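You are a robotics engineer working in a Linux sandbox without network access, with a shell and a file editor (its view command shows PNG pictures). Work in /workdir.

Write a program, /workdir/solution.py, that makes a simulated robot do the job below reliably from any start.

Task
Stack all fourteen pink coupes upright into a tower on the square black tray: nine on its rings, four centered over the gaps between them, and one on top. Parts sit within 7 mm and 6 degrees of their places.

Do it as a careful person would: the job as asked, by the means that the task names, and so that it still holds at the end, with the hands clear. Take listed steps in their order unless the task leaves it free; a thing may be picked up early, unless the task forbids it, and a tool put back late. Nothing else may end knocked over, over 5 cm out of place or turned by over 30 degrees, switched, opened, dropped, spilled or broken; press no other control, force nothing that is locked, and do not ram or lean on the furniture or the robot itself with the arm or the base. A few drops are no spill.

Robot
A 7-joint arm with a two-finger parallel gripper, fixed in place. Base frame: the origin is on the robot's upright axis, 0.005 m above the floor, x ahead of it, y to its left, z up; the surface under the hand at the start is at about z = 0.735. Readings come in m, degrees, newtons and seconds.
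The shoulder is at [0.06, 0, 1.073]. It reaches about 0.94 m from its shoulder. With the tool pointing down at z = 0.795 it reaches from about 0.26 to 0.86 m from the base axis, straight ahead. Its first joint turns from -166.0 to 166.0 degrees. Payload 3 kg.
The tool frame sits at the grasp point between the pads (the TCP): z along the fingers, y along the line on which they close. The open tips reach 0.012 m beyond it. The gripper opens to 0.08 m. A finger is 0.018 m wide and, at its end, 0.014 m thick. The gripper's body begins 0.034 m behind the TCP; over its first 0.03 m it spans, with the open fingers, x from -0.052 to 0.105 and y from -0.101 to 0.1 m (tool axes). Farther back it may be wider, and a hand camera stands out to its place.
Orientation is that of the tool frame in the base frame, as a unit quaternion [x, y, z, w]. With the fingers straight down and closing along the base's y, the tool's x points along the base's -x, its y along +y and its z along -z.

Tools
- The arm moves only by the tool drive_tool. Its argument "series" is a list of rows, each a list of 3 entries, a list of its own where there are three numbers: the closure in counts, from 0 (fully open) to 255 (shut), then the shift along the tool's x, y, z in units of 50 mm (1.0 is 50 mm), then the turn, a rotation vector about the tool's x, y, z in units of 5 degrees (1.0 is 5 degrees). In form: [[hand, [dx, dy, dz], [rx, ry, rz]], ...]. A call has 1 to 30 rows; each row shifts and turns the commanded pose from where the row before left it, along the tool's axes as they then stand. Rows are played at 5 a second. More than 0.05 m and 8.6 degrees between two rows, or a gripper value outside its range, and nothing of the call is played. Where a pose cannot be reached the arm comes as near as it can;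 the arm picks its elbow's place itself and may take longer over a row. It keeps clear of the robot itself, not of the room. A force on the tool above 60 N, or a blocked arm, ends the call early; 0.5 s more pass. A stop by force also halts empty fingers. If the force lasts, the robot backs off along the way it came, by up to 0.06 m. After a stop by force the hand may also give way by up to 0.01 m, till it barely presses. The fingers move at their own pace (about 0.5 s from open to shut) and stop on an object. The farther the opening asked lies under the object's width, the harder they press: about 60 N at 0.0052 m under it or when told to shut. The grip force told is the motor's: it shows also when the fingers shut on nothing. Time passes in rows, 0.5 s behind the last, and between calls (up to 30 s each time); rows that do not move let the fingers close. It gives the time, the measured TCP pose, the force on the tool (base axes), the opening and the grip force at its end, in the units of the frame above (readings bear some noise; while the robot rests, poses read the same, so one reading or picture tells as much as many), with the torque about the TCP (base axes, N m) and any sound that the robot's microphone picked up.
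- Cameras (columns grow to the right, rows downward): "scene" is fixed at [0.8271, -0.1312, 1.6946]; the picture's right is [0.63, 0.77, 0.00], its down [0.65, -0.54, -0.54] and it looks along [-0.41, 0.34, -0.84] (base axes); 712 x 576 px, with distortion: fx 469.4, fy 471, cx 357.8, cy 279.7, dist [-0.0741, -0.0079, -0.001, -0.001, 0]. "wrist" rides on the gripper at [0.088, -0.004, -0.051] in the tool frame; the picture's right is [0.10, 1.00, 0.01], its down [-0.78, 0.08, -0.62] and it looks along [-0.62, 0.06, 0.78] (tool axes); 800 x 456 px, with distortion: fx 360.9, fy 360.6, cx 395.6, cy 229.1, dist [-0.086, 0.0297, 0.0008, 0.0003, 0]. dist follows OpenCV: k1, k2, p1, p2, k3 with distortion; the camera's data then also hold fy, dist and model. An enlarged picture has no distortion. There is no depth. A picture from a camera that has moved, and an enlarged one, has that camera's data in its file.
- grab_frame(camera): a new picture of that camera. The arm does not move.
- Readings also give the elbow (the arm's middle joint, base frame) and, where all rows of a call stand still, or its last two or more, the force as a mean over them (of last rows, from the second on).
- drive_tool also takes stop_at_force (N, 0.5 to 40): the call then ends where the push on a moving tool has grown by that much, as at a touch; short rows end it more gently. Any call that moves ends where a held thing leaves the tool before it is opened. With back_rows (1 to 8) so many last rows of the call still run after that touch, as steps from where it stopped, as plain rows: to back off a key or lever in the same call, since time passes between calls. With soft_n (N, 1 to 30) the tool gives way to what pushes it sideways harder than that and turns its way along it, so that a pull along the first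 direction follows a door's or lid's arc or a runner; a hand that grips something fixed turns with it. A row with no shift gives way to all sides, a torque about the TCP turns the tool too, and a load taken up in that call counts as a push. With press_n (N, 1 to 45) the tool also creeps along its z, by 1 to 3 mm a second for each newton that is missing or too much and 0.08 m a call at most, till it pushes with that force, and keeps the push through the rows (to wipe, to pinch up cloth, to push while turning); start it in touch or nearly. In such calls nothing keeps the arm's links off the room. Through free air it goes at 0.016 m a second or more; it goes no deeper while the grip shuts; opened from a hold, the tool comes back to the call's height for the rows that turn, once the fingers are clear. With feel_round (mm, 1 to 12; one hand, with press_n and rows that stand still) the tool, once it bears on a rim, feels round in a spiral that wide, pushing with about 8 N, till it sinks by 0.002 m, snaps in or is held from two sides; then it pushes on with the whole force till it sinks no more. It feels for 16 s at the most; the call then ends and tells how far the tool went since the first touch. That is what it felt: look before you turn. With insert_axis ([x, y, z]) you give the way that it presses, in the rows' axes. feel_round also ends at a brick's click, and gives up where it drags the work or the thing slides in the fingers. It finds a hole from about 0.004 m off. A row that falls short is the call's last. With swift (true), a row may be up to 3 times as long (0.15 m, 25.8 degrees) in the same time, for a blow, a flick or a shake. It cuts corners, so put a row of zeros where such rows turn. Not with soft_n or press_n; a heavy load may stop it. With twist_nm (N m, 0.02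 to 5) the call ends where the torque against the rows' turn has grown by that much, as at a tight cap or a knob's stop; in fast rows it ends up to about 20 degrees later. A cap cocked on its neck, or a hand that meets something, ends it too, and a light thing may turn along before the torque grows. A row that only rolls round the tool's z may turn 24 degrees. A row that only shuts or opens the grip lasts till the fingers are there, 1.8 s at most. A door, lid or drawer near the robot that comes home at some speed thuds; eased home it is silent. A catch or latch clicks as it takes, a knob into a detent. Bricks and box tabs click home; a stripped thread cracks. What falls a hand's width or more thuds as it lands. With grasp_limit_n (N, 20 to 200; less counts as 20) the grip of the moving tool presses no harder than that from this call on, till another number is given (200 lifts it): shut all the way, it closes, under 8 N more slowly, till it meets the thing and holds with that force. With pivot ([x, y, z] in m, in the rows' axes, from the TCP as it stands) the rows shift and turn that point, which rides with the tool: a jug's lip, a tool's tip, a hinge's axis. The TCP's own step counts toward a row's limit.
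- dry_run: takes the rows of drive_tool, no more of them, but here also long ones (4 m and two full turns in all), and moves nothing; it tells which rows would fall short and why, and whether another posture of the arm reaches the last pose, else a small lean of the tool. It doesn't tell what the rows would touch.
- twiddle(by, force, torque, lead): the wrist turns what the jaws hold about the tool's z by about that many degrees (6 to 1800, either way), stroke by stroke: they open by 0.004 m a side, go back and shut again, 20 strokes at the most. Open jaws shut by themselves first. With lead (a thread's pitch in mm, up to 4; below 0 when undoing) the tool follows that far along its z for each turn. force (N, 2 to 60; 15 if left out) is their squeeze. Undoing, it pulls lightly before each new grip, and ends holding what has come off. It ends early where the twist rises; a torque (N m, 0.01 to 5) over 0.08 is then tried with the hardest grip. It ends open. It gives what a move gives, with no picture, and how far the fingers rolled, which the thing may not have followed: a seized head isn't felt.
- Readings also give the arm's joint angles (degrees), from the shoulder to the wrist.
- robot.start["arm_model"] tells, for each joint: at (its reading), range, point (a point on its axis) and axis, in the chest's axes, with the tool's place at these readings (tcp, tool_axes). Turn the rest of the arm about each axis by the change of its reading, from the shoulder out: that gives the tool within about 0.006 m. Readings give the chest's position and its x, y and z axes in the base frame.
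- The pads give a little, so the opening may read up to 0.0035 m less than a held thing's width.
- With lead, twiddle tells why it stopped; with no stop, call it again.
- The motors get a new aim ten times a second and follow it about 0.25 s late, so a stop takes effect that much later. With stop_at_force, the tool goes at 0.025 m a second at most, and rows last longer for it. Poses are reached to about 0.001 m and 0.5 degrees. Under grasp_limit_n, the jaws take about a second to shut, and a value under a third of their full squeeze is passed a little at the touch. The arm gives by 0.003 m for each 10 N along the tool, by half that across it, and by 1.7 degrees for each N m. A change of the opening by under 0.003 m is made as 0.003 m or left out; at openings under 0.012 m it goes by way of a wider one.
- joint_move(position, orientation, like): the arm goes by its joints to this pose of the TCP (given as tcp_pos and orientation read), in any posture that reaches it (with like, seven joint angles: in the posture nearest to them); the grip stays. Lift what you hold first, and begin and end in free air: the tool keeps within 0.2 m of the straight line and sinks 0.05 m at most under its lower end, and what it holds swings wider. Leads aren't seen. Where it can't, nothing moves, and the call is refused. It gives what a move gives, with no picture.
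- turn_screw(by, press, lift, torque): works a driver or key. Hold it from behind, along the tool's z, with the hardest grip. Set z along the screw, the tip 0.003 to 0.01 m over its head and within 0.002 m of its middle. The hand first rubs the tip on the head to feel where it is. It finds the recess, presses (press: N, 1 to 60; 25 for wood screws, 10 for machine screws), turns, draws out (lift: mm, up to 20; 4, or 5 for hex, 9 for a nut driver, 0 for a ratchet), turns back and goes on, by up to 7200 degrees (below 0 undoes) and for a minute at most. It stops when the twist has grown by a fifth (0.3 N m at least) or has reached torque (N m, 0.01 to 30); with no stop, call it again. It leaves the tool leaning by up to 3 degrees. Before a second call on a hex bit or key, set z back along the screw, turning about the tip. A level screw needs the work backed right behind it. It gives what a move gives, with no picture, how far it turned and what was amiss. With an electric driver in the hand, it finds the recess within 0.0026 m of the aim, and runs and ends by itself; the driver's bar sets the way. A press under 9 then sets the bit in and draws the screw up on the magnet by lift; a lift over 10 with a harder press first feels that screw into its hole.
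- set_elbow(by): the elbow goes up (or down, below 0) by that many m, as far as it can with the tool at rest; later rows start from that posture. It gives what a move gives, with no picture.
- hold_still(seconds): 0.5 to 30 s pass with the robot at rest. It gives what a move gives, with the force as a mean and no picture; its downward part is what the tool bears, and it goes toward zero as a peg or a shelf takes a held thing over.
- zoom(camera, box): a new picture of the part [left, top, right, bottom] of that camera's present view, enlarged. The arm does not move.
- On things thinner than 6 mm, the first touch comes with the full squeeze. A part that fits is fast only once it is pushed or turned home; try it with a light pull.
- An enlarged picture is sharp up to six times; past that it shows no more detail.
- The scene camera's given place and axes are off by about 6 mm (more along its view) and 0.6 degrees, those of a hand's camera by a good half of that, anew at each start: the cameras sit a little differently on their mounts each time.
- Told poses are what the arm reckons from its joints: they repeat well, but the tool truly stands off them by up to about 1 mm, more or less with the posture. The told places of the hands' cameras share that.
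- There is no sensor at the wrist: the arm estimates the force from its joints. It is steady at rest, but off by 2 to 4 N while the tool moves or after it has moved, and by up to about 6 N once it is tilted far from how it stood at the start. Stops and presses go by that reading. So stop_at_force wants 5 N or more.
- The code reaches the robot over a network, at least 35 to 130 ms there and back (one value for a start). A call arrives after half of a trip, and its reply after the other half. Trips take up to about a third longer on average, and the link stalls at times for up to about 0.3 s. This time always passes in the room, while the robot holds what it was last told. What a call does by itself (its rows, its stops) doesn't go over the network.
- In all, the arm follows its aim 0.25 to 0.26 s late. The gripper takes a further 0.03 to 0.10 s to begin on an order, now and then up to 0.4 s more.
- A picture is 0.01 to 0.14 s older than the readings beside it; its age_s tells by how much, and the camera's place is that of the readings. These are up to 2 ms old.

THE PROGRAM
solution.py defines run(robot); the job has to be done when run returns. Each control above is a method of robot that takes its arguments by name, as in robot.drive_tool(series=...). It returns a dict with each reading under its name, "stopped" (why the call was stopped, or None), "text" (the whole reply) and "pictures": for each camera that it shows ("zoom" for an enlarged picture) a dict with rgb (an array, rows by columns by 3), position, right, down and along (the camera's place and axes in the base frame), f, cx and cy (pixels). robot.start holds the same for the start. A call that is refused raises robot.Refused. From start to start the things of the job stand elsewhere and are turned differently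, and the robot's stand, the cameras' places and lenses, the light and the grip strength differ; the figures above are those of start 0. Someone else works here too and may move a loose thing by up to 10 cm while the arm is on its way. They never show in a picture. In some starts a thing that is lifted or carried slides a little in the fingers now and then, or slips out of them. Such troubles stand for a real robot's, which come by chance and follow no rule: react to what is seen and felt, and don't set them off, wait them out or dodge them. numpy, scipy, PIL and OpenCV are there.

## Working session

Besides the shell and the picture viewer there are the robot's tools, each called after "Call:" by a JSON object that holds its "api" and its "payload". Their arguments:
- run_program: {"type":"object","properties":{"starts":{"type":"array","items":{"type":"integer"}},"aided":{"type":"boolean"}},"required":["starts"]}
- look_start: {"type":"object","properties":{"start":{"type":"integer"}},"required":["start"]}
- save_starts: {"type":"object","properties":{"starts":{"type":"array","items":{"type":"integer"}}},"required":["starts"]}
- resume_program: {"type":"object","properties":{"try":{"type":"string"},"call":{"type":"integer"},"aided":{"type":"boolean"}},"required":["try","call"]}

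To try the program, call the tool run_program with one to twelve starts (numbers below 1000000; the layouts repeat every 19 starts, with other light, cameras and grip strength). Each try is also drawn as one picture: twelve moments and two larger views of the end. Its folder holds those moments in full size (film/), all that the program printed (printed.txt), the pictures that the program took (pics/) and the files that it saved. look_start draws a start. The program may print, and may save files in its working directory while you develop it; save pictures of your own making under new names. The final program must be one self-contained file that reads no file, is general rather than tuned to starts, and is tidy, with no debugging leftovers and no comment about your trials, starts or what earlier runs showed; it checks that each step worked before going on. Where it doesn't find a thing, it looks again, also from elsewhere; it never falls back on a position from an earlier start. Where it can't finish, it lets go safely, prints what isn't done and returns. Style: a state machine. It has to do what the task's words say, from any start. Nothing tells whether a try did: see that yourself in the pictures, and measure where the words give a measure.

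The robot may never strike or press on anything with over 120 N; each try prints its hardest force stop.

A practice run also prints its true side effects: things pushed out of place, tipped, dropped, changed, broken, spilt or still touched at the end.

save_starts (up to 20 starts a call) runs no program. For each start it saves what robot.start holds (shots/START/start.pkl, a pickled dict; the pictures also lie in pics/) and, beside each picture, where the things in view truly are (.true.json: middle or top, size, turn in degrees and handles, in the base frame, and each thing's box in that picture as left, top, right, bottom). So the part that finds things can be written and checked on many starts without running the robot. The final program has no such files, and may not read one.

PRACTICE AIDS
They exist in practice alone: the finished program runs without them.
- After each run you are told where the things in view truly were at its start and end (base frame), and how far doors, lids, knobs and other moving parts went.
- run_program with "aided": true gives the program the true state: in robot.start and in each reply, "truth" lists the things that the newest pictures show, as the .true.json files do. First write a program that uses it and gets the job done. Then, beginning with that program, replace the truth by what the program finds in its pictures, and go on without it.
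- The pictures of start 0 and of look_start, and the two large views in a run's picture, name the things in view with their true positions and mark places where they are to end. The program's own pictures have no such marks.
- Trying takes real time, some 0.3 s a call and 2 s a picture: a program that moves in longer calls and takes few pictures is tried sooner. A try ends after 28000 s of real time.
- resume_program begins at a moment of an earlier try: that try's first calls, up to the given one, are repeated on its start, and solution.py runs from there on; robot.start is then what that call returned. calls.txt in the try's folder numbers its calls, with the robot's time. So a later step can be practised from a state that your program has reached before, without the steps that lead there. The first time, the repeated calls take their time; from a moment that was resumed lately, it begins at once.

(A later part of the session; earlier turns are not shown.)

```bash
cd /workdir && cat src/d_task.py
```

```text
# ------------------------------------------------------------------- table

def pose_for(hold, coupe, axes):
    """The tool pose, turned least from the given axes, that brings a coupe held like this onto that one."""
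    axes = turn_between(axes @ hold.axis, coupe.axis) @ axes
    return coupe.centre - axes @ hold.centre, axes


class Table:
    """What is known of the tray, the coupes that are not in the hand, and the things around them."""

    def __init__(self, tray):
        self.tray = tray
        self.floor = tray.centre[2]
        self.width = WIDTH_PER_PITCH * tray.pitch
        self.height = HEIGHT_PER_WIDTH * self.width
        self.coupes = []
        self.stands = []
        self.scenery = np.zeros((0, 4))

    def level(self, tier):
        return self.floor + (tier + 1) * self.height

    def ideal(self, place):
        return Coupe(at_height(self.tray.spot(*place[:2]), self.level(place[2])), UP, self.width)

    def rings(self):
        return np.array([self.tray.spot(*ring) for ring in RINGS])

    def others(self, coupe):
        return [other for other in self.coupes if other is not coupe]

    def buried(self, coupe):
        return any(coupe.carries(other) for other in self.coupes)

    def vacant(self, coupe):
        return all(coupe.distance(other) > 0.6 * self.width for other in self.coupes)

    def intrudes(self, coupe):
        """Whether a coupe is in the tower's way, or the tower would be in the way of taking it."""
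        return clearance(self.rings(), coupe.columns()) < self.width / 2 + (0.012 if coupe.upright else 0.08)

    def obstacles(self, without=None):
        return np.vstack([np.zeros((0, 4))] + [coupe.columns() for coupe in self.others(without)])

    def measure(self, views, guess, whole):
        """Fit a coupe; one that is nearly upright at a tier's height is taken to be exactly so."""
        seen = fit_coupe(views, guess, FREE, whole, search=0.006)
        level = self.level(round((seen.centre[2] - self.floor) / self.height) - 1)
        if not seen.upright:
            return seen
        if abs(seen.centre[2] - level) > 0.0035:
            return replace(seen, axis=UP)
        return fit_coupe(views, Coupe(at_height(seen.centre, level), UP, self.width), LEVEL, whole)

    def clear_views(self, views, coupe, least):
        """The three nearest of the views that look into a coupe's mouth and show that share of its rim."""
        rim, solids = coupe.loop(RIM_CIRCLE, 36), solids_of(self.others(coupe))
        views = sorted(views, key=lambda view: np.linalg.norm(view.origin - coupe.centre))
        return list(islice((view for view in views if unit(view.origin - coupe.centre) @ coupe.axis > 0.5
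                            and view.shows(rim, solids).mean() > least), 3))

    def unmoved(self, views, coupe, least):
        """Whether one of the views that show a coupe clearly has it where it was, or none shows it."""
        fits = [fit_coupe([view], coupe, LEVEL) for view in self.clear_views(views, coupe, least)]
        return not fits or any(seen.share > 0.28 and seen.distance(coupe) < 0.003 for seen in fits)

    def contradicted(self, view, point):
        """Whether a view shows that the tray or the coupes near a point are no longer as known."""
        there, due = ring_support([view], self.tray, self.coupes)
        if flat_distance(point, self.tray.centre) < 0.15 and due > 30 and there < 0.45 * due:
            return True
        near = [coupe for coupe in self.coupes if coupe.upright and flat_distance(coupe.centre, point) < 0.12]
        return (not all(self.unmoved([view], coupe, 0.85) for coupe in near)
                or any(seen.share > 0.7 and all(seen.distance(coupe) > 0.008 for coupe in self.coupes)
                       for seen in find_upright(view, at_height(point, self.level(0)), 0.14, self.width)))

    def track_tray(self, views):
        """Find the tray anew if its rings are no longer where they were; tells whether it has moved."""
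        views = sorted(views, key=lambda view: flat_distance(view.origin, self.tray.centre))[:3]
        found = [find_tray(view, self.tray.centre, 0.26, [self.tray.pitch]) for view in views]
        found = [refine_tray(views, tray.facing(self.tray.yaw)) for tray in found if tray]
        support = [ring_support(views, tray)[0] for tray in found]
        if not found or max(support) < 1.25 * ring_support(views, self.tray)[0] + 20:
            return False
        self.tray = found[np.argmax(support)]
        return True

    def take_stock(self, views, count):
        """Bring the list of coupes up to date, given how many there should be; tells whether it changed."""
        known = self.coupes
        self.coupes = [coupe for coupe in known if coupe.upright and self.unmoved(views, coupe, 0.6)]
        fits = []
        for view, tier in product(views, range(3)):
            for seen in find_upright(view, view.land(UP[None], self.level(tier))[0], 0.32 - 0.08 * tier, self.width):
                if self.vacant(seen) and all(seen.distance(other) > 0.004 for other in fits):
                    fit = self.measure(self.clear_views(views, seen, 0.6) or [view], seen, False)
                    fits.append(fit if fit.upright and fit.share > 0.45 else replace(seen, share=0.45))
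        self.add(fits)
        for old in sorted(known, key=lambda old: -old.centre[2]):
            if self.buried(old) and self.vacant(old):
                self.coupes.append(old)
        if 0 < len(self.coupes) < count:
            self.add(self.strays(views))
        del self.coupes[count:]
        return set(known) != set(self.coupes)

    def add(self, fits):
        for seen in sorted(fits, key=lambda seen: -seen.share):
            if seen.share > 0.4 and self.vacant(seen):
                self.coupes.append(seen)

    def strays(self, views):
        """Coupes that lie, lean or stand at an odd height."""
        ranges = np.arange(-0.28, 0.32, 0.008), np.arange(-0.72, 0.72, 0.008), np.arange(0, 0.25, 0.008)
        ahead = Rotation.from_euler("Z", azimuth(self.tray.centre), degrees=True)
        grid = (self.tray.centre + ahead.apply(lattice(*ranges))).reshape(*map(len, ranges), 3)
        fits, solids = [], solids_of(self.coupes)
        for stray in find_strays(views, self.coupes, grid, self.width):
            points = np.vstack(stray.solids())
            best = sorted(views, key=lambda view: -view.shows(points, solids).mean() ** 2
                          / np.linalg.norm(view.origin - stray.centre))[:3]
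            fits.append(self.measure(best, fit_coupe(best, stray, FREE, True, search=0.008), True))
        return fits

    def map_surroundings(self, views):
        """Note where a coupe can be stood aside, and the other things that the hand has to avoid."""
        self.stands = [replace(coupe) for coupe in self.coupes if coupe.upright and not self.intrudes(coupe)]
        centres = np.vstack([self.rings()] + [coupe.centre for coupe in self.coupes])
        low, high = centres.min(axis=0) - 0.22, centres.max(axis=0) + 0.22

        def around(cell, heights, nearest):
            points = lattice(np.arange(low[0], high[0], cell), np.arange(low[1], high[1], cell), self.floor + heights)
            distance = flat_distance(points[:, None], centres).min(axis=1)
            return points[(distance > nearest) & (distance < 0.22)]

        posts = find_posts(views, around(0.003, np.zeros(1), 0.075)) + POST_HEIGHT * UP
        clutter = find_clutter(views, self.coupes, around(0.012, np.array([0.02, 0.045, 0.07]), 0.06)) + 0.015 * UP
        tops = np.vstack([posts, clutter])
        self.scenery = np.column_stack([tops, np.full(len(tops), 0.007)])


# ---------------------------------------------------------------- planning

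@dataclass
class Step:
    """One end of a transfer: the coupe's pose there, how it sits in the hand, and the tool's axes."""
    coupe: Coupe
    hold: Coupe
    axes: np.ndarray
    merit: float
    place: tuple = None

    @property
    def pose(self):
        return pose_for(self.hold, self.coupe, self.axes)


class Planner:
    """Chooses which coupe goes where, and how the hand has to stand to touch nothing else."""

    def __init__(self, arm, table):
        self.arm, self.table = arm, table
        self.settings = Counter()
        self.setbacks = []

    def seats(self):
        """The places that are filled well enough, each with its coupe."""
        seats = {}
        for place, coupe in product(PLACES, self.table.coupes):
            miss = coupe.centre - self.table.ideal(place).centre
            final = self.table.buried(coupe) or self.settings[place] >= 3
            if (np.linalg.norm(miss[:2]) < (TOLERANCE if final else GOOD_FIT) and abs(miss[2]) < TOLERANCE
                    and coupe.upright and self.supported(place, seats)):
                seats[place] = coupe
        return seats

    @staticmethod
    def supported(place, seats):
        i, j, tier = place
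        return tier == 0 or all((i + a, j + b, tier - 1) in seats for a, b in product((-0.5, 0.5), repeat=2))

    def travel_height(self, loaded):
        hang = self.table.height + 0.008 if loaded else FINGER_REACH
        return max(self.table.floor + TRAVEL_HEIGHT, self.table.top() + hang + 0.018)

    def best_step(self, coupe, hold, play, obstacles):
        """The way to have the hand at a coupe that leaves it most room, or None."""
        obstacles = obstacles[flat_distance(obstacles[:, :3], coupe.centre) < 0.3]
        fingers, body = np.vstack(self.arm.fingers(coupe.width + play)), self.arm.body()
        high = self.travel_height(True)
        steps = []
        for spin in range(0, 360, 5):
            position, axes = pose_for(hold, coupe, frame_on(coupe.axis) @ attitude(spin))
            if not (self.arm.reaches(position, axes) and self.arm.reaches(at_height(position, high), axes)):
                continue
            tips = clearance(fingers @ axes.T + position, obstacles)
            bulk = clearance(body @ axes.T + position, obstacles)
            if tips < 0.0005 or bulk < 0.005:
                continue
            failed = sum(flat_distance(spot, position) < 0.02 and way @ axes[:, 1] > 0.95
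                         for spot, way in self.setbacks)
            awry = abs(wrap(azimuth(axes[:, 1]) - 90 - self.arm.direction(self.table.tray.centre)))
            merit = 1000 * min(tips, 0.007) + 200 * min(bulk, 0.02) - 0.012 * awry - 4 * failed
            steps.append(Step(coupe, hold, axes, merit))
        return max(steps, key=lambda step: step.merit, default=None)

    def picks(self, coupe):
        """Ways to take a coupe across its rim; the hand leans only where it must."""
        steps = []
        for lean in (0, 8, -8, 16, -16, 24, -24, 32, -32, 40, -40):
            hold = Coupe(-GRIP_DEPTH * UP, UP @ attitude(0, lean), coupe.width)
            step = self.best_step(coupe, hold, GRIP_PLAY, self.table.obstacles(coupe))
            if step:
                step.merit -= 0.25 * abs(lean) + 10 * flat_distance(coupe.centre, self.table.tray.centre)
                steps.append(step)
            if steps and lean <= 0:
                break
        return steps

    def seating(self, hold, taken=None):
        """The step that puts a held coupe on the first place that is ready for it, or None."""
        seats, obstacles = self.seats(), self.table.obstacles(taken)
        for place in PLACES:
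            if place in seats or not self.supported(place, seats):
                continue
            goal = self.table.ideal(place)
            for neighbour in (seats[other] for other in seats if other[2] == place[2]):
                squeeze = goal.width + 0.0015 - goal.distance(neighbour)
                goal = goal.shifted(np.clip(squeeze, 0, 0.002) * unit(at_level(goal.centre - neighbour.centre)))
            if clearance(goal.foot[None] + 0.6 * goal.width * UP, obstacles) > goal.width / 2 - 0.002:
                step = self.best_step(goal, hold, RELEASE_PLAY, obstacles)
                if step:
                    return replace(step, place=place)
        return None

    def parking(self, hold, taken=None):
        """The step that stands a held coupe aside, where it can be taken from straight above, or None."""
        obstacles = self.table.obstacles(taken)
        steps = [self.best_step(stand, hold, GRIP_PLAY, obstacles) for stand in self.table.stands
                 if clearance(stand.foot[None], obstacles) > stand.width / 2 + 0.01
                 and self.arm.reaches(1.05 * at_level(stand.centre) + stand.centre[2] * UP, attitude(45))]
        return max(filter(None, steps), key=lambda step: step.merit, default=None)

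    def destination(self, hold, taken=None):
        return self.seating(hold, taken) or self.parking(hold, taken)

    def next_pick(self):
        """The best coupe to move next; those in the tower's way come first."""
        seated = self.seats().values()
        loose = [coupe for coupe in self.table.coupes if coupe not in seated and not self.table.buried(coupe)]
        steps = [step for coupe in loose for step in self.picks(coupe)]
        for step in sorted(steps, key=lambda step: (not self.table.intrudes(step.coupe), -step.merit)):
            awkward = self.table.intrudes(step.coupe) or tilt_of(-step.hold.axis) > 1
            if self.seating(step.hold, step.coupe) or awkward and self.parking(step.hold, step.coupe):
                return step
        return None


# ----------------------------------------------------------- state machine

class State(Enum):
    FIND_TRAY = auto()
    CALIBRATE = auto()
    SURVEY = auto()
    CHOOSE = auto()
    APPROACH = auto()
    GRASP = auto()
    CARRY = auto()
    SET_DOWN = auto()
    RELEASE = auto()
    RECOVER = auto()
    FINISH = auto()
    DONE = auto()


VISIT_LIMITS = {State.FIND_TRAY: 6, State.SURVEY: 30, State.CHOOSE: 60, State.CARRY: 50}


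class TowerBuilder:
    """Each state is the method of its name, and returns the state that follows."""

    def __init__(self, robot):
        self.arm = Arm(robot)
        self.visits = Counter()
        self.sighting = self.table = self.planner = self.step = self.hold = None
        self.confirmed = False

    def run(self):
        state = State.FIND_TRAY
        while state is not State.DONE:
            self.visits[state] += 1
            if self.visits[state] > VISIT_LIMITS.get(state, np.inf):
                state = State.FINISH
            state = getattr(self, state.name.lower())()

    def look(self):
        return self.arm.look(self.hold.solids() if self.hold else ())

    def travel(self, position, axes):
        """Go up, across above everything, and down to a pose."""
        arm = self.arm
        height = self.planner.travel_height(self.hold is not None)
        return arm.move((at_height(arm.position, max(height, arm.position[2])), arm.axes, 0.025),
                        (at_height(position, max(height, position[2])), axes, 0.04 if self.hold else 0.05),
                        (position, axes, 0.03))

    def gripping(self):
        return abs(self.arm.opening - self.table.width + 0.001) < 0.004 and self.arm.reply["gripper_force"] > 5

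    def disturbed(self, view):
        """Whether things near the hand have moved, unless a survey has just ruled that out."""
        return not self.confirmed and self.table.contradicted(view, self.step.coupe.centre)

    def see_hold(self, view):
        """Measure how the coupe sits in the fingers; tells whether it was found there."""
        pose = self.arm.position, self.arm.axes
        guess = self.hold.out_of(*pose)
        seen = max((fit_coupe([view], guess.shifted(-slide * UP), FREE, whole=True) for slide in (0, 0.004, 0.008)),
                   key=lambda seen: seen.share)
        if seen.share > 0.4:
            self.hold = seen.into(*pose)
        return seen.share > 0.4

    def find_tray(self):
        """Sight the rings with the scene camera, or else with the hand's as it goes round."""
        arm = self.arm
        middle = at_height(arm.shoulder, SURFACE_GUESS)
        arm.aim_jaws(0.08)
        arm.rise(max(SURFACE_GUESS + 0.3 - arm.position[2], 0))
        tray = find_tray(arm.overview(), middle, 0.95)
        start = arm.direction(arm.position)
        for turn in (0, 30, 60, -30, -60):
            if tray:
                break
            target = middle + 0.62 * bearing(start + turn)
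            arm.move((*arm.viewpoint(target, SURFACE_GUESS + SURVEY_HEIGHT), 0.05))
            tray = find_tray(arm.look(), target, 0.4) or find_tray(arm.overview(), middle, 0.95)
        if not tray:
            return State.FINISH
        self.sighting = tray.facing(arm.direction(tray.centre))
        return State.CALIBRATE

    def calibrate(self):
        """Measure the tray and the camera's mount from views all round the rings and one light touch."""
        arm, tray = self.arm, self.sighting
        views, sightings = [], []
        for height, twist, lean in ((0.33, 0, -10), (0.25, -80, 0), (0.25, 0, -25), (0.25, 90, 15)):
            arm.move((*arm.viewpoint(tray.centre, tray.centre[2] + height, twist, lean), 0.05))
            views.append(arm.look())
            seen = find_tray(views[-1], tray.centre, 0.24)
            if not seen:
                return State.FIND_TRAY
            tray = seen.facing(tray.yaw)
            sightings.append(tray)
        arm.mount, tray = calibrate(views, sightings)
        arm.straighten(tray.centre[2] + 0.3)
        for twist in (60, -60):
            axes = attitude(arm.direction(tray.centre) + twist)
            arm.move((at_height(tray.centre, arm.position[2]), axes, 0.04), (tray.centre + 0.12 * UP, axes, 0.03))
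            views.append(arm.look())
        if not rings_agree(views, tray):
            return State.FIND_TRAY
        arm.mount, tray = calibrate(views, [tray] * len(views))
        axes = attitude(arm.direction(tray.centre))
        arm.aim_jaws(0.02)
        arm.move((arm.position, axes, 0.03), (tray.centre + 0.04 * UP, axes, 0.02))
        touched = arm.feel(tray.centre, axes, 0.0015)
        floor = arm.position[2] - FINGER_REACH
        arm.rise(0.05)
        views.append(arm.look())
        if not touched or abs(floor - tray.centre[2]) > 0.006:
            return State.FIND_TRAY
        arm.mount, tray = calibrate(views, [tray] * len(views), floor)
        if not rings_agree(views, tray):
            return State.FIND_TRAY
        self.table = Table(tray)
        self.planner = Planner(arm, self.table)
        return State.SURVEY

    def survey(self):
        """Look along the table, and also nearer and farther while coupes are missing."""
        arm, table = self.arm, self.table
        ahead = arm.direction(table.tray.centre)
        views, changed = [], False
        for beyond in (0.03, -0.08, 0.16):
            side = np.copysign(1, (arm.position - table.tray.centre) @ bearing(ahead + 90))
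            for aside in np.linspace(0.45, -0.45, 7) * side:
                target = table.tray.centre + beyond * bearing(ahead) + aside * bearing(ahead + 90)
                self.travel(*arm.viewpoint(at_height(target, table.level(0)), table.floor + SURVEY_HEIGHT,
                                           lean=-20 if beyond < 0 else 0))
                arm.straighten(table.floor + SURVEY_HEIGHT - 0.02)
                views.append(self.look())
            changed |= table.track_tray(views)
            changed |= table.take_stock(views)
            if len(table.coupes) + bool(self.hold) >= len(PLACES):
                break
        if not table.stands:
            table.map_surroundings(views)
        self.confirmed = self.step is not None and not changed
        return State.CARRY if self.hold else State.CHOOSE

    def choose(self):
        if len(self.planner.seats()) == len(PLACES):
            return State.FINISH
        self.step = self.planner.next_pick()
        return State.APPROACH if self.step else State.FINISH

    def approach(self):
        """Come down over the coupe, and see from two heights that it stands still where it was."""
        arm, step = self.arm, self.step
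        arm.straighten(self.planner.travel_height(False) + 0.08)
        arm.aim_jaws(self.table.width + GRIP_PLAY)
        position, axes = step.pose
        if not self.travel(position + 0.08 * UP, axes):
            return State.RECOVER
        for above, allowed in ((0.025, 0.006), (None, 0.003)):
            view = self.look()
            seen = fit_coupe([view], step.coupe, FREE, whole=True).levelled()
            if seen.share < 0.4 or seen.distance(step.coupe) > allowed or self.disturbed(view):
                return State.SURVEY
            step.coupe.centre, step.coupe.axis = seen.centre, seen.axis
            if step.coupe in self.planner.seats().values():
                return State.CHOOSE
            position, axes = step.pose
            if above and arm.feel(position + above * UP, axes, 0.005):
                return State.RECOVER
        return State.GRASP

    def grasp(self):
        arm, step = self.arm, self.step
        if arm.feel(*step.pose, 0.003):
            return State.RECOVER
        arm.set_jaws(0)
        if not self.gripping():
            return State.RECOVER
        self.table.coupes.remove(step.coupe)
        self.hold = step.hold
        return State.CARRY

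    def carry(self):
        self.step = self.planner.destination(self.hold)
        if not self.step:
            return State.FINISH
        position, axes = self.step.pose
        arrived = self.travel(at_height(position, self.planner.travel_height(True)), axes)
        return State.SET_DOWN if arrived and self.gripping() else State.RECOVER

    def set_down(self):
        """Lower the coupe by what the camera shows of it, till its foot is felt to stand."""
        arm, goal = self.arm, self.step.coupe
        for _ in range(5):
            view = self.look()
            if not self.see_hold(view) or self.disturbed(view):
                return State.RECOVER
            position, axes = pose_for(self.hold, goal, self.step.axes)
            above = arm.position[2] - position[2]
            if above > 0.01:
                arm.move((position + above * UP, axes, 0.01))
            if above > 0.04:
                if arm.feel(position + 0.025 * UP, axes, 0.005):
                    return State.RECOVER
            elif (arm.feel(position - 0.008 * UP, axes, expected=position[2])
                  and abs(arm.position[2] - position[2]) < 0.003):
                return State.RELEASE if self.gripping() else State.RECOVER
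            if not self.gripping():
                break
        return State.RECOVER

    def release(self):
        """Open, slide the pads off the rim, and see that the coupe has stayed behind."""
        arm, table, step = self.arm, self.table, self.step
        position, axes = arm.position, arm.axes
        arm.set_jaws(table.width + RELEASE_PLAY)
        self.hold = self.step = None
        self.confirmed = False
        self.planner.settings[step.place] += 1
        for wipe in (0.003, 0.005, 0.007):
            arm.move((position - wipe * UP, axes, 0.003), (position + 0.02 * UP, axes, 0.006))
            view = self.look()
            stayed, clinging = (fit_coupe([view], step.coupe.shifted(lift * UP), FREE, whole=True, search=0.006)
                                for lift in (0, 0.02))
            if stayed.share > clinging.share or clinging.share < 0.45:
                break
        if stayed.share < 0.4:
            return State.SURVEY
        table.coupes.append(stayed.levelled())
        tier_full = step.place and len(self.planner.seats()) in (9, 13, 14)
        return State.SURVEY if tier_full or stayed.distance(step.coupe) > GOOD_FIT else State.CHOOSE

    def recover(self):
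        """After a slip, a bump or a miss: free the hand and look at everything again."""
        arm = self.arm
        self.planner.setbacks.append((arm.position, arm.axes[:, 1]))
        if not self.gripping():
            self.hold = None
            arm.set_jaws(self.table.width + RELEASE_PLAY)
        return State.SURVEY

    def finish(self):
        """Leave nothing in the hand, take it clear, and tell what is not done."""
        arm = self.arm
        if not self.table:
            print("Not done: the tray was not found, so no coupe is stacked.")
            return State.DONE
        if self.hold:
            self.step = self.planner.parking(self.hold)
            if self.step:
                position, axes = self.step.pose
                self.travel(position + 0.03 * UP, axes)
            arm.feel(at_height(arm.position, self.table.floor), arm.axes)
            arm.set_jaws(self.table.width + RELEASE_PLAY)
            self.hold = None
        self.travel(*arm.viewpoint(self.table.tray.centre, self.table.floor + SURVEY_HEIGHT, lean=5))
        missing = len(PLACES) - len(self.planner.seats())
        print(f"Not done: {missing} of the tower's places lack an upright coupe." if missing else "The tower stands.")
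        return State.DONE


def run(robot):
    TowerBuilder(robot).run()
```

```bash
cd /workdir && cat dev/trace.py dev/ev.py dev/ed.py dev/lib.py dev/t14.py dev/mk.sh; ls runs | tail -30
```

```text
# ---- development trace (not part of the final program)
import pickle, builtins, time as _time, traceback
_LOG=open('log.txt','w'); _n=[0]
np.set_printoptions(precision=1,suppress=True,linewidth=200)
def _log(*a): builtins.print(*a,file=_LOG,flush=True)
def print(*a): _log(*a); builtins.print(*a)
def _c(c): return 'None' if c is None else '%s t%.0f s%.2f'%(np.round(c.centre*1000,1),tilt_of(c.axis),c.share)
def _pack(c): return None if c is None else (c.centre,c.axis,c.width)
class _Spy:
    def __init__(s,robot): s.r=robot; s.start=robot.start; s.Refused=robot.Refused; s.b=None; s.seen=list(robot.start.get('truth') or [])
    def __getattr__(s,name):
        def call(**kw):
            r=getattr(s.r,name)(**kw); _n[0]+=1
            for t in r.get('truth') or []:
                c=np.array(t['centre']); held=s.b.hold is not None and np.linalg.norm(c-(r.get('tcp_pos') or s.b.arm.position))<.055
                if not held and not any(t['name']==o['name'] and np.abs(c-o['centre']).max()<.0025 and abs(t.get('tilt',0)-o.get('tilt',0))<3 for o in s.seen):
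                    s.seen.append(t); _log('  TRUE',t['name'],t['centre'],t.get('tilt'))
            if name=='grab_frame':
                b=s.b; cam={k:v for k,v in r['pictures'][kw['camera']].items() if k!='rgb'}; t=b.table
                pickle.dump(dict(cam=cam,camera=kw['camera'],p=b.arm.position,R=b.arm.axes,opening=b.arm.opening,mount=b.arm.mount,truth=r.get('truth'),state=b._state,hold=_pack(b.hold),
                    target=b.step and _pack(b.step.coupe),tray=t and (t.tray.centre,t.tray.yaw,t.tray.pitch),coupes=t and [_pack(c) for c in t.coupes]),open('v%03d.pkl'%_n[0],'wb'))
                _log('  #%d pic'%_n[0])
            elif name=='dry_run': _log('  #%d dry'%_n[0],r['text'][:200])
            else:
                odd=[l for l in r['text'].split('\n') if 'out of reach' in l or 'sound' in l.lower() or 'heard' in l]
                _log('  #%d %s t%.0f'%(_n[0],name[:5],r['time_s']),np.array(r['tcp_pos'])*1000,'F',r['ft_force'],'op',r['opening'],r['gripper_force'],'q',np.round(r['joint angles']).astype(int),(r['stopped'] or '')[:110],*odd)
            return r
        return call
def _wrap(cls,name,after):
    f=getattr(cls,name)
    def g(self,*a,**k):
        t=_time.process_time(); r=f(self,*a,**k); after(self,r,_time.process_time()-t,*a); return r
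    setattr(cls,name,g)
def _state(name):
    f=getattr(TowerBuilder,name)
    def g(self):
        self._state=name; _log(name.upper()); return f(self)
    setattr(TowerBuilder,name,g)
for _s in State:
    if _s is not State.DONE: _state(_s.name.lower())
_wrap(Table,'take_stock',lambda s,r,t,*a:_log('  STOCK',len(s.coupes),'changed',r,'cpu %.1f'%t,'|'.join(_c(c) for c in s.coupes)))
_wrap(Table,'track_tray',lambda s,r,t,*a:_log('  TRAY moved',r,s.tray.centre*1000,'%.1f %.2f'%(s.tray.yaw,s.tray.pitch*1000)))
_wrap(Table,'contradicted',lambda s,r,t,*a:r and _log('  CONTRADICTED'))
_wrap(Table,'map_surroundings',lambda s,r,t,*a:_log('  POSTS cpu %.1f'%t,len(s.posts),sorted({(int(p[0]*50)*2,int(p[1]*50)*2) for p in s.posts})))
_wrap(TowerBuilder,'see_hold',lambda s,r,t,*a:_log('  HOLD',r,s.hold.centre*1000,np.degrees(s.hold.axis[:2]),'%.2f'%s.hold.share))
for _m in ('next_pick','destination'):
    _wrap(Planner,_m,lambda s,r,t,*a,m=_m:_log('  '+m,'cpu %.1f'%t,r and (_c(r.coupe),r.place,'merit %.1f twist %.0f lean %.0f'%(r.merit,s.arm.twist(*r.pose),tilt_of(-r.axes[:,2])))))
_fit=fit_coupe
def fit_coupe(views,guess,freedom,with_foot=False,search=0.004):
    r=_fit(views,guess,freedom,with_foot,search)
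    if with_foot and _B[0]._state in ('approach','release'): _log('  fit',_c(r),'d',(r.centre-guess.centre)*1000)
    return r
_cal=calibrate
def calibrate(views,s,height=None):
    m,t=_cal(views,s,height); _log('  CAL',m*1000,t.centre*1000,'%.2f %.2f'%(t.yaw,t.pitch*1000),[ring_support([v],t)[0]*100//max(1,ring_support([v],t)[1])+0 for v in views].__repr__().replace('np.int64','')); return m,t
_B=[None]
def run(robot):
    spy=_Spy(robot); b=spy.b=_B[0]=TowerBuilder(spy)
    try: b.run()
    except Exception: print(traceback.format_exc()[-900:])
    print(' '.join('%s%d'%(k.name[:3],v) for k,v in b.visits.items()))
    if robot.start.get('truth'):
        T=robot.grab_frame(camera='scene')['truth']+robot.grab_frame(camera='wrist')['truth']
        tr=[t for t in T if t['name']=='square drip tray'][0]; cs=[t for t in T if t['name']=='tasting coupe']
        tray=Tray(np.array(tr['centre']),tr['yaw'],tr['size'][0]*.2773).facing(b.table.tray.yaw); H=tr['size'][0]/3.8*1.296; z0=min(c['centre'][2] for c in cs if c['tilt']<3)
        E=[min((round(1000*float(np.linalg.norm(at_height(tray.spot(i,j),z0+k*H)-c['centre'])),1),c['tilt']) for c in cs) for i,j,k in PLACES]
        _log('ERRS',E); print('WORST',max(e[0] for e in E),max(e[1] for e in E))
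import sys,glob,re
# prints the unusual transitions of a run with the lines that led there
usual={('FIND_TRAY','CALIBRATE'),('CALIBRATE','SURVEY'),('SURVEY','CHOOSE'),('CHOOSE','APPROACH'),('APPROACH','GRASP'),('GRASP','CARRY'),('CARRY','SET_DOWN'),('SET_DOWN','RELEASE'),('RELEASE','CHOOSE'),('RECOVER','SURVEY'),('SURVEY','CARRY'),(None,'FIND_TRAY'),('GRASP','LIFT'),('LIFT','CARRY')}
n=int(sys.argv[1])
for a in sys.argv[2:]:
  for r in (sorted(glob.glob(f'/workdir/runs/{a}*')) if a.endswith('_') else sorted(glob.glob(f'/workdir/runs/*_start{a}'))[-1:]):
    print('==',r.split('/')[-1]); last=None; buf=[]; dest=''
    for l in open(r+'/log.txt'):
        l=l.rstrip()
        if re.fullmatch('[A-Z_]+',l):
            tier=(last,l)==('RELEASE','SURVEY') and re.search(r'\(-1, -1, 0\)|\(-0.5, -0.5, 1\)|\(0, 0, 2\)',dest)
            if (last,l) not in usual and not tier and not (l=='FINISH' and '(0, 0, 2)' in dest):
                print(last,'->',l)
                for b in buf[-n:] if n else []: print('   ',re.sub(r' q \[.*?\]|; the commanded.*','',re.sub(' +',' ',b))[:190])
            last=l; buf=[]
        else:
            if 'destination' in l:
                dest=l
                if "', None" in l: print('  park',l[22:])
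            if 'STOCK' in l and 'STOCK 14' not in l or 'moved True' in l or 'Error' in l: print(' ',l[:40])
            buf.append(l)
def sub(f,*pairs):
    f='/workdir/'+f; s=open(f).read()
    for a,b in zip(pairs[::2],pairs[1::2]):
        assert s.count(a)==1,(f,a,s.count(a))
        s=s.replace(a,b)
    open(f,'w').write(s)
def span(f,a,b,new):
    f='/workdir/'+f; s=open(f).read(); assert s.count(a)==1,(a,s.count(a))
    i=s.index(a); j=s.index(b,i+1) if b else len(s)
    open(f,'w').write(s[:i]+new+s[j:])
import glob,pickle,sys,time,os
for f in ('a_head','b_see','c_arm','d_task'): exec(compile(open(f'/workdir/src/{f}.py').read(),f,'exec'))
np.set_printoptions(precision=2,suppress=True,linewidth=200)
def load(f,mount=np.zeros(6)):
    d=pickle.load(open(f,'rb')); c=d['cam']
    if c['rgb'].ndim<3: c['rgb']=cv2.imdecode(c['rgb'],1)[...,::-1].copy()
    v=View(c,mount); v.rgb=c['rgb']; v.d=d
    v.cs=np.array([[*t['centre'][:2],t['centre'][2]+t['size'][2]/2] for t in d.get('truth') or [] if t['name']=='tasting coupe'])
    return v
RUNS=sorted(glob.glob('/workdir/runs/00[34]_*'))
R8=sorted(glob.glob('/workdir/runs/008_*'))
def draw(im,v,pts,col=(0,255,0),r=0):
    for p in v.project(np.asarray(pts)):
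        if abs(p).max()<5000: cv2.circle(im,(int(round(p[0])),int(round(p[1]))),r,col,-1)
def sheet(ims,cols,w,out='/workdir/dev/m.png'):
    ims=[cv2.resize(im,(w,int(im.shape[0]*w/im.shape[1])),interpolation=cv2.INTER_AREA) for im in ims]; rows=[]
    for i in range(0,len(ims),cols):
        a=ims[i:i+cols];h=max(x.shape[0] for x in a)
        a=[np.pad(x,((0,h-x.shape[0]),(0,0),(0,0))) for x in a]
        while len(a)<cols:a.append(a[0]*0)
        rows.append(np.hstack(a))
    cv2.imwrite(out,np.vstack(rows)[...,::-1])
def rd(run): return sorted(glob.glob(f'/workdir/runs/*_start{run}'))[-1] if isinstance(run,int) else run
def shot(run,n):
    run=rd(run); d=pickle.load(open(f'{run}/v{n:03d}.pkl','rb')); c=d['cam']
    pngs=sorted(glob.glob(run+'/pics/*.png'),key=lambda f:int(os.path.basename(f).split('_')[0]))[2:]
    c['rgb']=cv2.imread(pngs[shots(run).index(n)])[...,::-1].copy()
    hold=d['hold'] and Coupe(*d['hold'])
    hand=[s@d['R'].T+d['p'] for s in Arm.fingers(d['opening'])+(hold.solids() if hold else [])]
    v=View(c,d['mount'],hand) if d['camera']=='wrist' else View(c); v.rgb=c['rgb']; v.d=d; v.n=n; v.hold=hold; v.target=d['target'] and Coupe(*d['target'])
    if d['tray']:
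        v.table=Table(Tray(*d['tray'])); v.table.coupes=[Coupe(*c) for c in d['coupes']]
    return v
def shots(run,*states):
    run=rd(run)
    return [int(os.path.basename(f)[1:-4]) for f in sorted(glob.glob(run+'/v*.pkl'),key=lambda f:(len(f),f)) if not states or pickle.load(open(f,'rb'))['state'] in states]
def fallen_sets():
    out=[]
    for s in (26,31,32):
        r=f'/workdir/runs/008_start{s}'; mount,tc,yaw,pitch=pickle.load(open(r+'/cal.pkl','rb'))
        vs=[load(f,mount) for f in sorted(glob.glob(r+'/f*_after.pkl'))]
        for v in vs: v.hand=[x@v.d['R'].T+v.d['p'] for x in Arm.fingers(.08)]
        out.append((r,vs,Table(Tray(tc,yaw,pitch))))
    for r,a in (('/workdir/runs/010_start13',247),('/workdir/runs/010_start10',345)):
        vs=[shot(r,n) for n in [n for n in shots(r,'survey') if n>a][:7]]; out.append((r,vs,vs[0].table))
    return out
def truths(vs):
    T={}
    for v in vs:
        for t in v.d['truth']:
            if t['name']=='tasting coupe' and all(np.linalg.norm(np.array(k)-t['centre'])>.01 for k in T): T[tuple(t['centre'])]=t
    return list(T.values())
def crop(im,v,p,half=.075,size=260):
    c=v.project(np.array(p)); s=half*v.scale(np.array(p))
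    M=np.array([[2*s/size,0,c[0]-s],[0,2*s/size,c[1]-s]])
    return cv2.warpAffine(im,M,(size,size),flags=cv2.WARP_INVERSE_MAP|cv2.INTER_CUBIC)
from lib import *
ims=[]
for r,vs,t in fallen_sets():
    T=truths(vs); t.coupes=[]; t0=time.time(); t.take_stock(vs,14); print(r,len(t.coupes),len(T),time.time()-t0)
    for c in t.coupes:
        mid=(c.centre+c.foot)/2; k=min(T,key=lambda k:np.linalg.norm(k['centre']-mid))
        if not c.upright or np.linalg.norm(k['centre']-mid)>.003: print('  ',(mid-k['centre'])*1000,round(tilt_of(c.axis)),k['tilt'],round(c.share,2))
    t.coupes=[c for c in t.coupes if c.upright]
    import lib; fs=lib.find_strays
    def spy(*a): 
        global rough; rough=fs(*a); return rough
    lib.find_strays=spy; F=t.strays(vs); lib.find_strays=fs
    for g,c in zip(rough,F):
        print('   rough',g.centre,round(g.share,2),'fit',round(c.share,2),round(tilt_of(c.axis)),round(g.distance(c)*1000))
        for v in sorted(vs,key=lambda v:-unit(c.centre-v.origin)@v.axes[:,2])[:2]:
            im=v.rgb.copy()
            for s in g.solids(32): draw(im,v,v.contour(s,30),(0,0,255),0)
            for s in c.solids(32): draw(im,v,v.contour(s,50),(0,255,0),0)
            ims.append(crop(im,v,(c.centre+c.foot)/2))
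sheet(ims[:24],6,240)
#!/bin/sh
cd /workdir && cat src/a_head.py src/b_see.py src/c_arm.py src/d_task.py "$@" > solution.py && python3 -m py_compile solution.py && python3 -c "import solution" && wc -l solution.py; rm -rf __pycache__
004_start14
004_start16
004_start2
004_start3
004_start4
004_start5
004_start6
004_start8
004_start9
005_start11
005_start3
005_start5
006_start3
006_start5
006_start8
007_start3
007_start5
008_start20
008_start26
008_start31
008_start32
008_start33
008_start35
009_start40
010_start10
010_start13
010_start31
010_start41
010_start42
010_start8
```

View /workdir/start0/pics/000_scene.png

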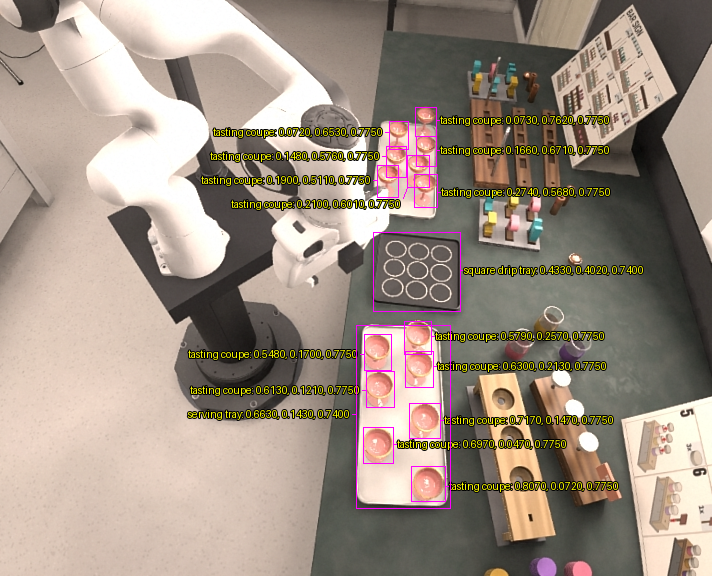

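```bash
cd /workdir && ls runs/010_start13 | head -20; ls runs/010_start13/film; cat runs/010_start13/printed.txt; sed -n 1,60p runs/010_start8/log.txt | cut -c1-220
```

```text
calls.txt
film
film.png
log.txt
pics
printed.txt
solution.py
v002.pkl
v004.pkl
v006.pkl
v008.pkl
v010.pkl
v012.pkl
v014.pkl
v019.pkl
v021.pkl
v023.pkl
v025.pkl
v027.pkl
v029.pkl
00_0s.png
01_40s.png
02_64s.png
03_97s.png
04_139s.png
05_177s.png
06_255s.png
07_322s.png
08_450s.png
09_626s.png
10_694s.png
11_744s.png
Not done: 4 of the tower's places lack an upright coupe.
FIN1 CAL1 SUR6 CHO18 APP17 GRA16 CAR17 SET16 REL15 REC2 FIN1
WORST 91.8 0
FIND_TRAY
  #1 drive t1 [ 268.5  302.1 1039.9] F [-0.8, 0.9, 1.8] op 0.0799 0.0 q [ 54 -30   1 153   0  57  55] 
  #2 pic
CALIBRATE
  TRUE gold z letter [0.438, 0.698, 0.779] 0
  #3 drive t6 [ 391.5  440.9 1070.1] F [-0.7, 0.9, 2.0] op 0.0799 0.1 q [ 58   7  -5 108   1  75   2] 
  #4 pic
  #5 drive t9 [395.  587.2 989.8] F [-1.8, -0.3, 2.2] op 0.0799 0.1 q [ 70  27 -12  94   6  60  87] 
  #6 pic
  #7 drive t13 [481.5 516.6 990.4] F [-0.2, -1.4, 0.4] op 0.0799 0.1 q [50 45  0 60  0 99  2] 
  #8 pic
  TRUE serving tray [0.704, 0.282, 0.748] 0
  #9 drive t18 [660.9 336.5 990. ] F [-0.5, 0.4, -2.1] op 0.0799 0.0 q [  17   33   12   83    8   70 -116] 
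  #10 pic
  CAL [-2.9  0.5  3.2 -5.4  4.8 -0.9] [494.8 507.8 745.9] 51.57 57.68 [(99), (100), (100), (86)]
  #11 drive t21 [494.1 508.1 866.5] F [-0.7, -0.5, 1.1] op 0.0799 0.1 q [ 43  35   7 100  -6  46 -56] 
  #12 pic
  #13 drive t26 [494.2 508.2 865.6] F [-2.1, -0.7, -0.4] op 0.0799 0.1 q [ 62  36 -14  99  12  46  53] 
  #14 pic
  CAL [-2.5  0.9  3.8 -4.3  4.1 -1. ] [494.7 507.9 745.7] 51.56 57.58 [(99), (100), (100), (86), (100), (100)]
  TRUE pink tube [0.69, 0.505, 0.779] 0
  #15 drive t29 [494.8 507.5 785.4] F [-0.9, -0.3, 1.3] op 0.0201 0.1 q [52 44 -3 98  3 38 -2] 
  #16 drive t34 [494.6 507.1 758.2] F [-0.2, -0.5, 0.3] op 0.0197 0.1 q [52 47 -3 97  3 36 -2] stopped in row 22: the force on the tool changed by as much as was asked; the commanded pose now lies on the r
  #17 drive t35 [494.5 506.9 758.3] F [-1.0, -1.0, 0.4] op 0.0197 0.1 q [52 47 -3 97  3 36 -2] stopped in row 3: the force on the tool changed by as much as was asked; the commanded pose now lies on the ro
  #18 drive t37 [494.8 506.6 808.8] F [-1.2, 0.3, 0.2] op 0.0201 0.1 q [52 41 -2 99  3 40 -2] 
  #19 pic
  CAL [-2.8  1.5  2.7 -3.5  4.9  0.1] [494.7 507.9 746.3] 51.51 57.71 [(99), (100), (100), (86), (100), (100), (99)]
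SURVEY
  #20 drive t41 [ 692.9  210.6 1115.7] F [-1.8, -0.3, -0.8] op 0.0201 0.1 q [ 33  21 -18  85   6  75  -2] 
  #21 pic
  #22 drive t43 [ 586.5  283.9 1115.9] F [0.6, -1.7, 1.7] op 0.0201 0.1 q [ 40   7 -12 103   2  70   1] 
  #23 pic
  #24 drive t44 [ 486.   350.9 1116.8] F [-0.6, 0.0, 0.4] op 0.0201 0.2 q [ 46  -1  -6 113   0  68   2] 
  #25 pic
  #26 drive t46 [ 392.4  420.4 1116.2] F [-0.3, -0.6, 1.4] op 0.0201 0.0 q [ 51  -4   1 116   0  68   2] 
  #27 pic
  #28 drive t48 [ 304.1  495.  1115.8] F [-0.3, -2.6, 0.7] op 0.0201 0.0 q [ 56  -1   8 113   0  68   2] 
  #29 pic
  #30 drive t50 [ 217.7  576.6 1116.9] F [-0.4, -0.8, 2.1] op 0.0201 0.0 q [ 62   7  14 103  -2  70   4] 
  #31 pic
  #32 drive t52 [ 129.5  664.3 1116.6] F [-0.9, -0.2, 0.7] op 0.0201 0.0 q [72 21 15 85 -5 75  5] 
  #33 pic
  TRAY moved False [494.7 507.9 746.3] 51.5 57.71
  STOCK 14 changed True cpu 0.8 [618.5 304.2 815.5] t0 s0.96|[729.3 198.3 817.1] t0 s0.94|[311.2 571.2 817.8] t0 s0.93|[680.1 246.  816.7] t0 s0.92|[764.4 262.3 817.8] t0 s0.89|[688.2 328.4 816.3] t0 s0.89|[829.4 206.9 8
  POSTS cpu 1.1 101 [(18, 46), (20, 44), (20, 46), (22, 42), (22, 44), (24, 42), (26, 40), (28, 38), (28, 40), (30, 36), (30, 38), (32, 80), (32, 82), (34, 32), (36, 32), (38, 30), (38, 32), (40, 28), (40, 30), (42, 26),
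CHOOSE
  next_pick cpu 0.9 ('[390.2 626.6 818.6] t0 s0.86', None, 'merit 9.4 twist -12 lean 0')
APPROACH
  #34 drive t58 [389.3 625.3 893.1] F [0.6, 1.0, 1.0] op 0.0666 0.0 q [58 39  5 88 -3 53 14] 
  #35 pic
  fit [390.6 627.  817.9] t1 s0.59 d [ 0.3  0.4 -0.7]
  #36 drive t62 [391.  627.  837.7] F [-1.5, 0.5, 0.0] op 0.0666 0.1 q [60 45  2 87 -2 48 14] 
  #37 pic
  fit [390.7 627.2 818. ] t0 s0.76 d [0.2 0.2 0.1]
GRASP
  #38 drive t64 [391.2 627.2 813.8] F [-0.5, 0.0, -0.2] op 0.0666 0.0 q [60 47  2 87 -3 46 14] 
  #39 drive t66 [391.  627.5 813.9] F [0.7, 0.2, 0.0] op 0.053 18.1 q [60 47  3 87 -2 46 13] 
CARRY
  destination cpu 0.1 ('[494.7 507.9 817.3] t0 s0.00', (0, 0, 0), 'merit 11.0 twist 1 lean 0')
  #40 drive t69 [494.1 507.4 935.8] F [-0.9, -0.7, 0.5] op 0.053 17.7 q [48 29  1 98 -1 53  1] 
```

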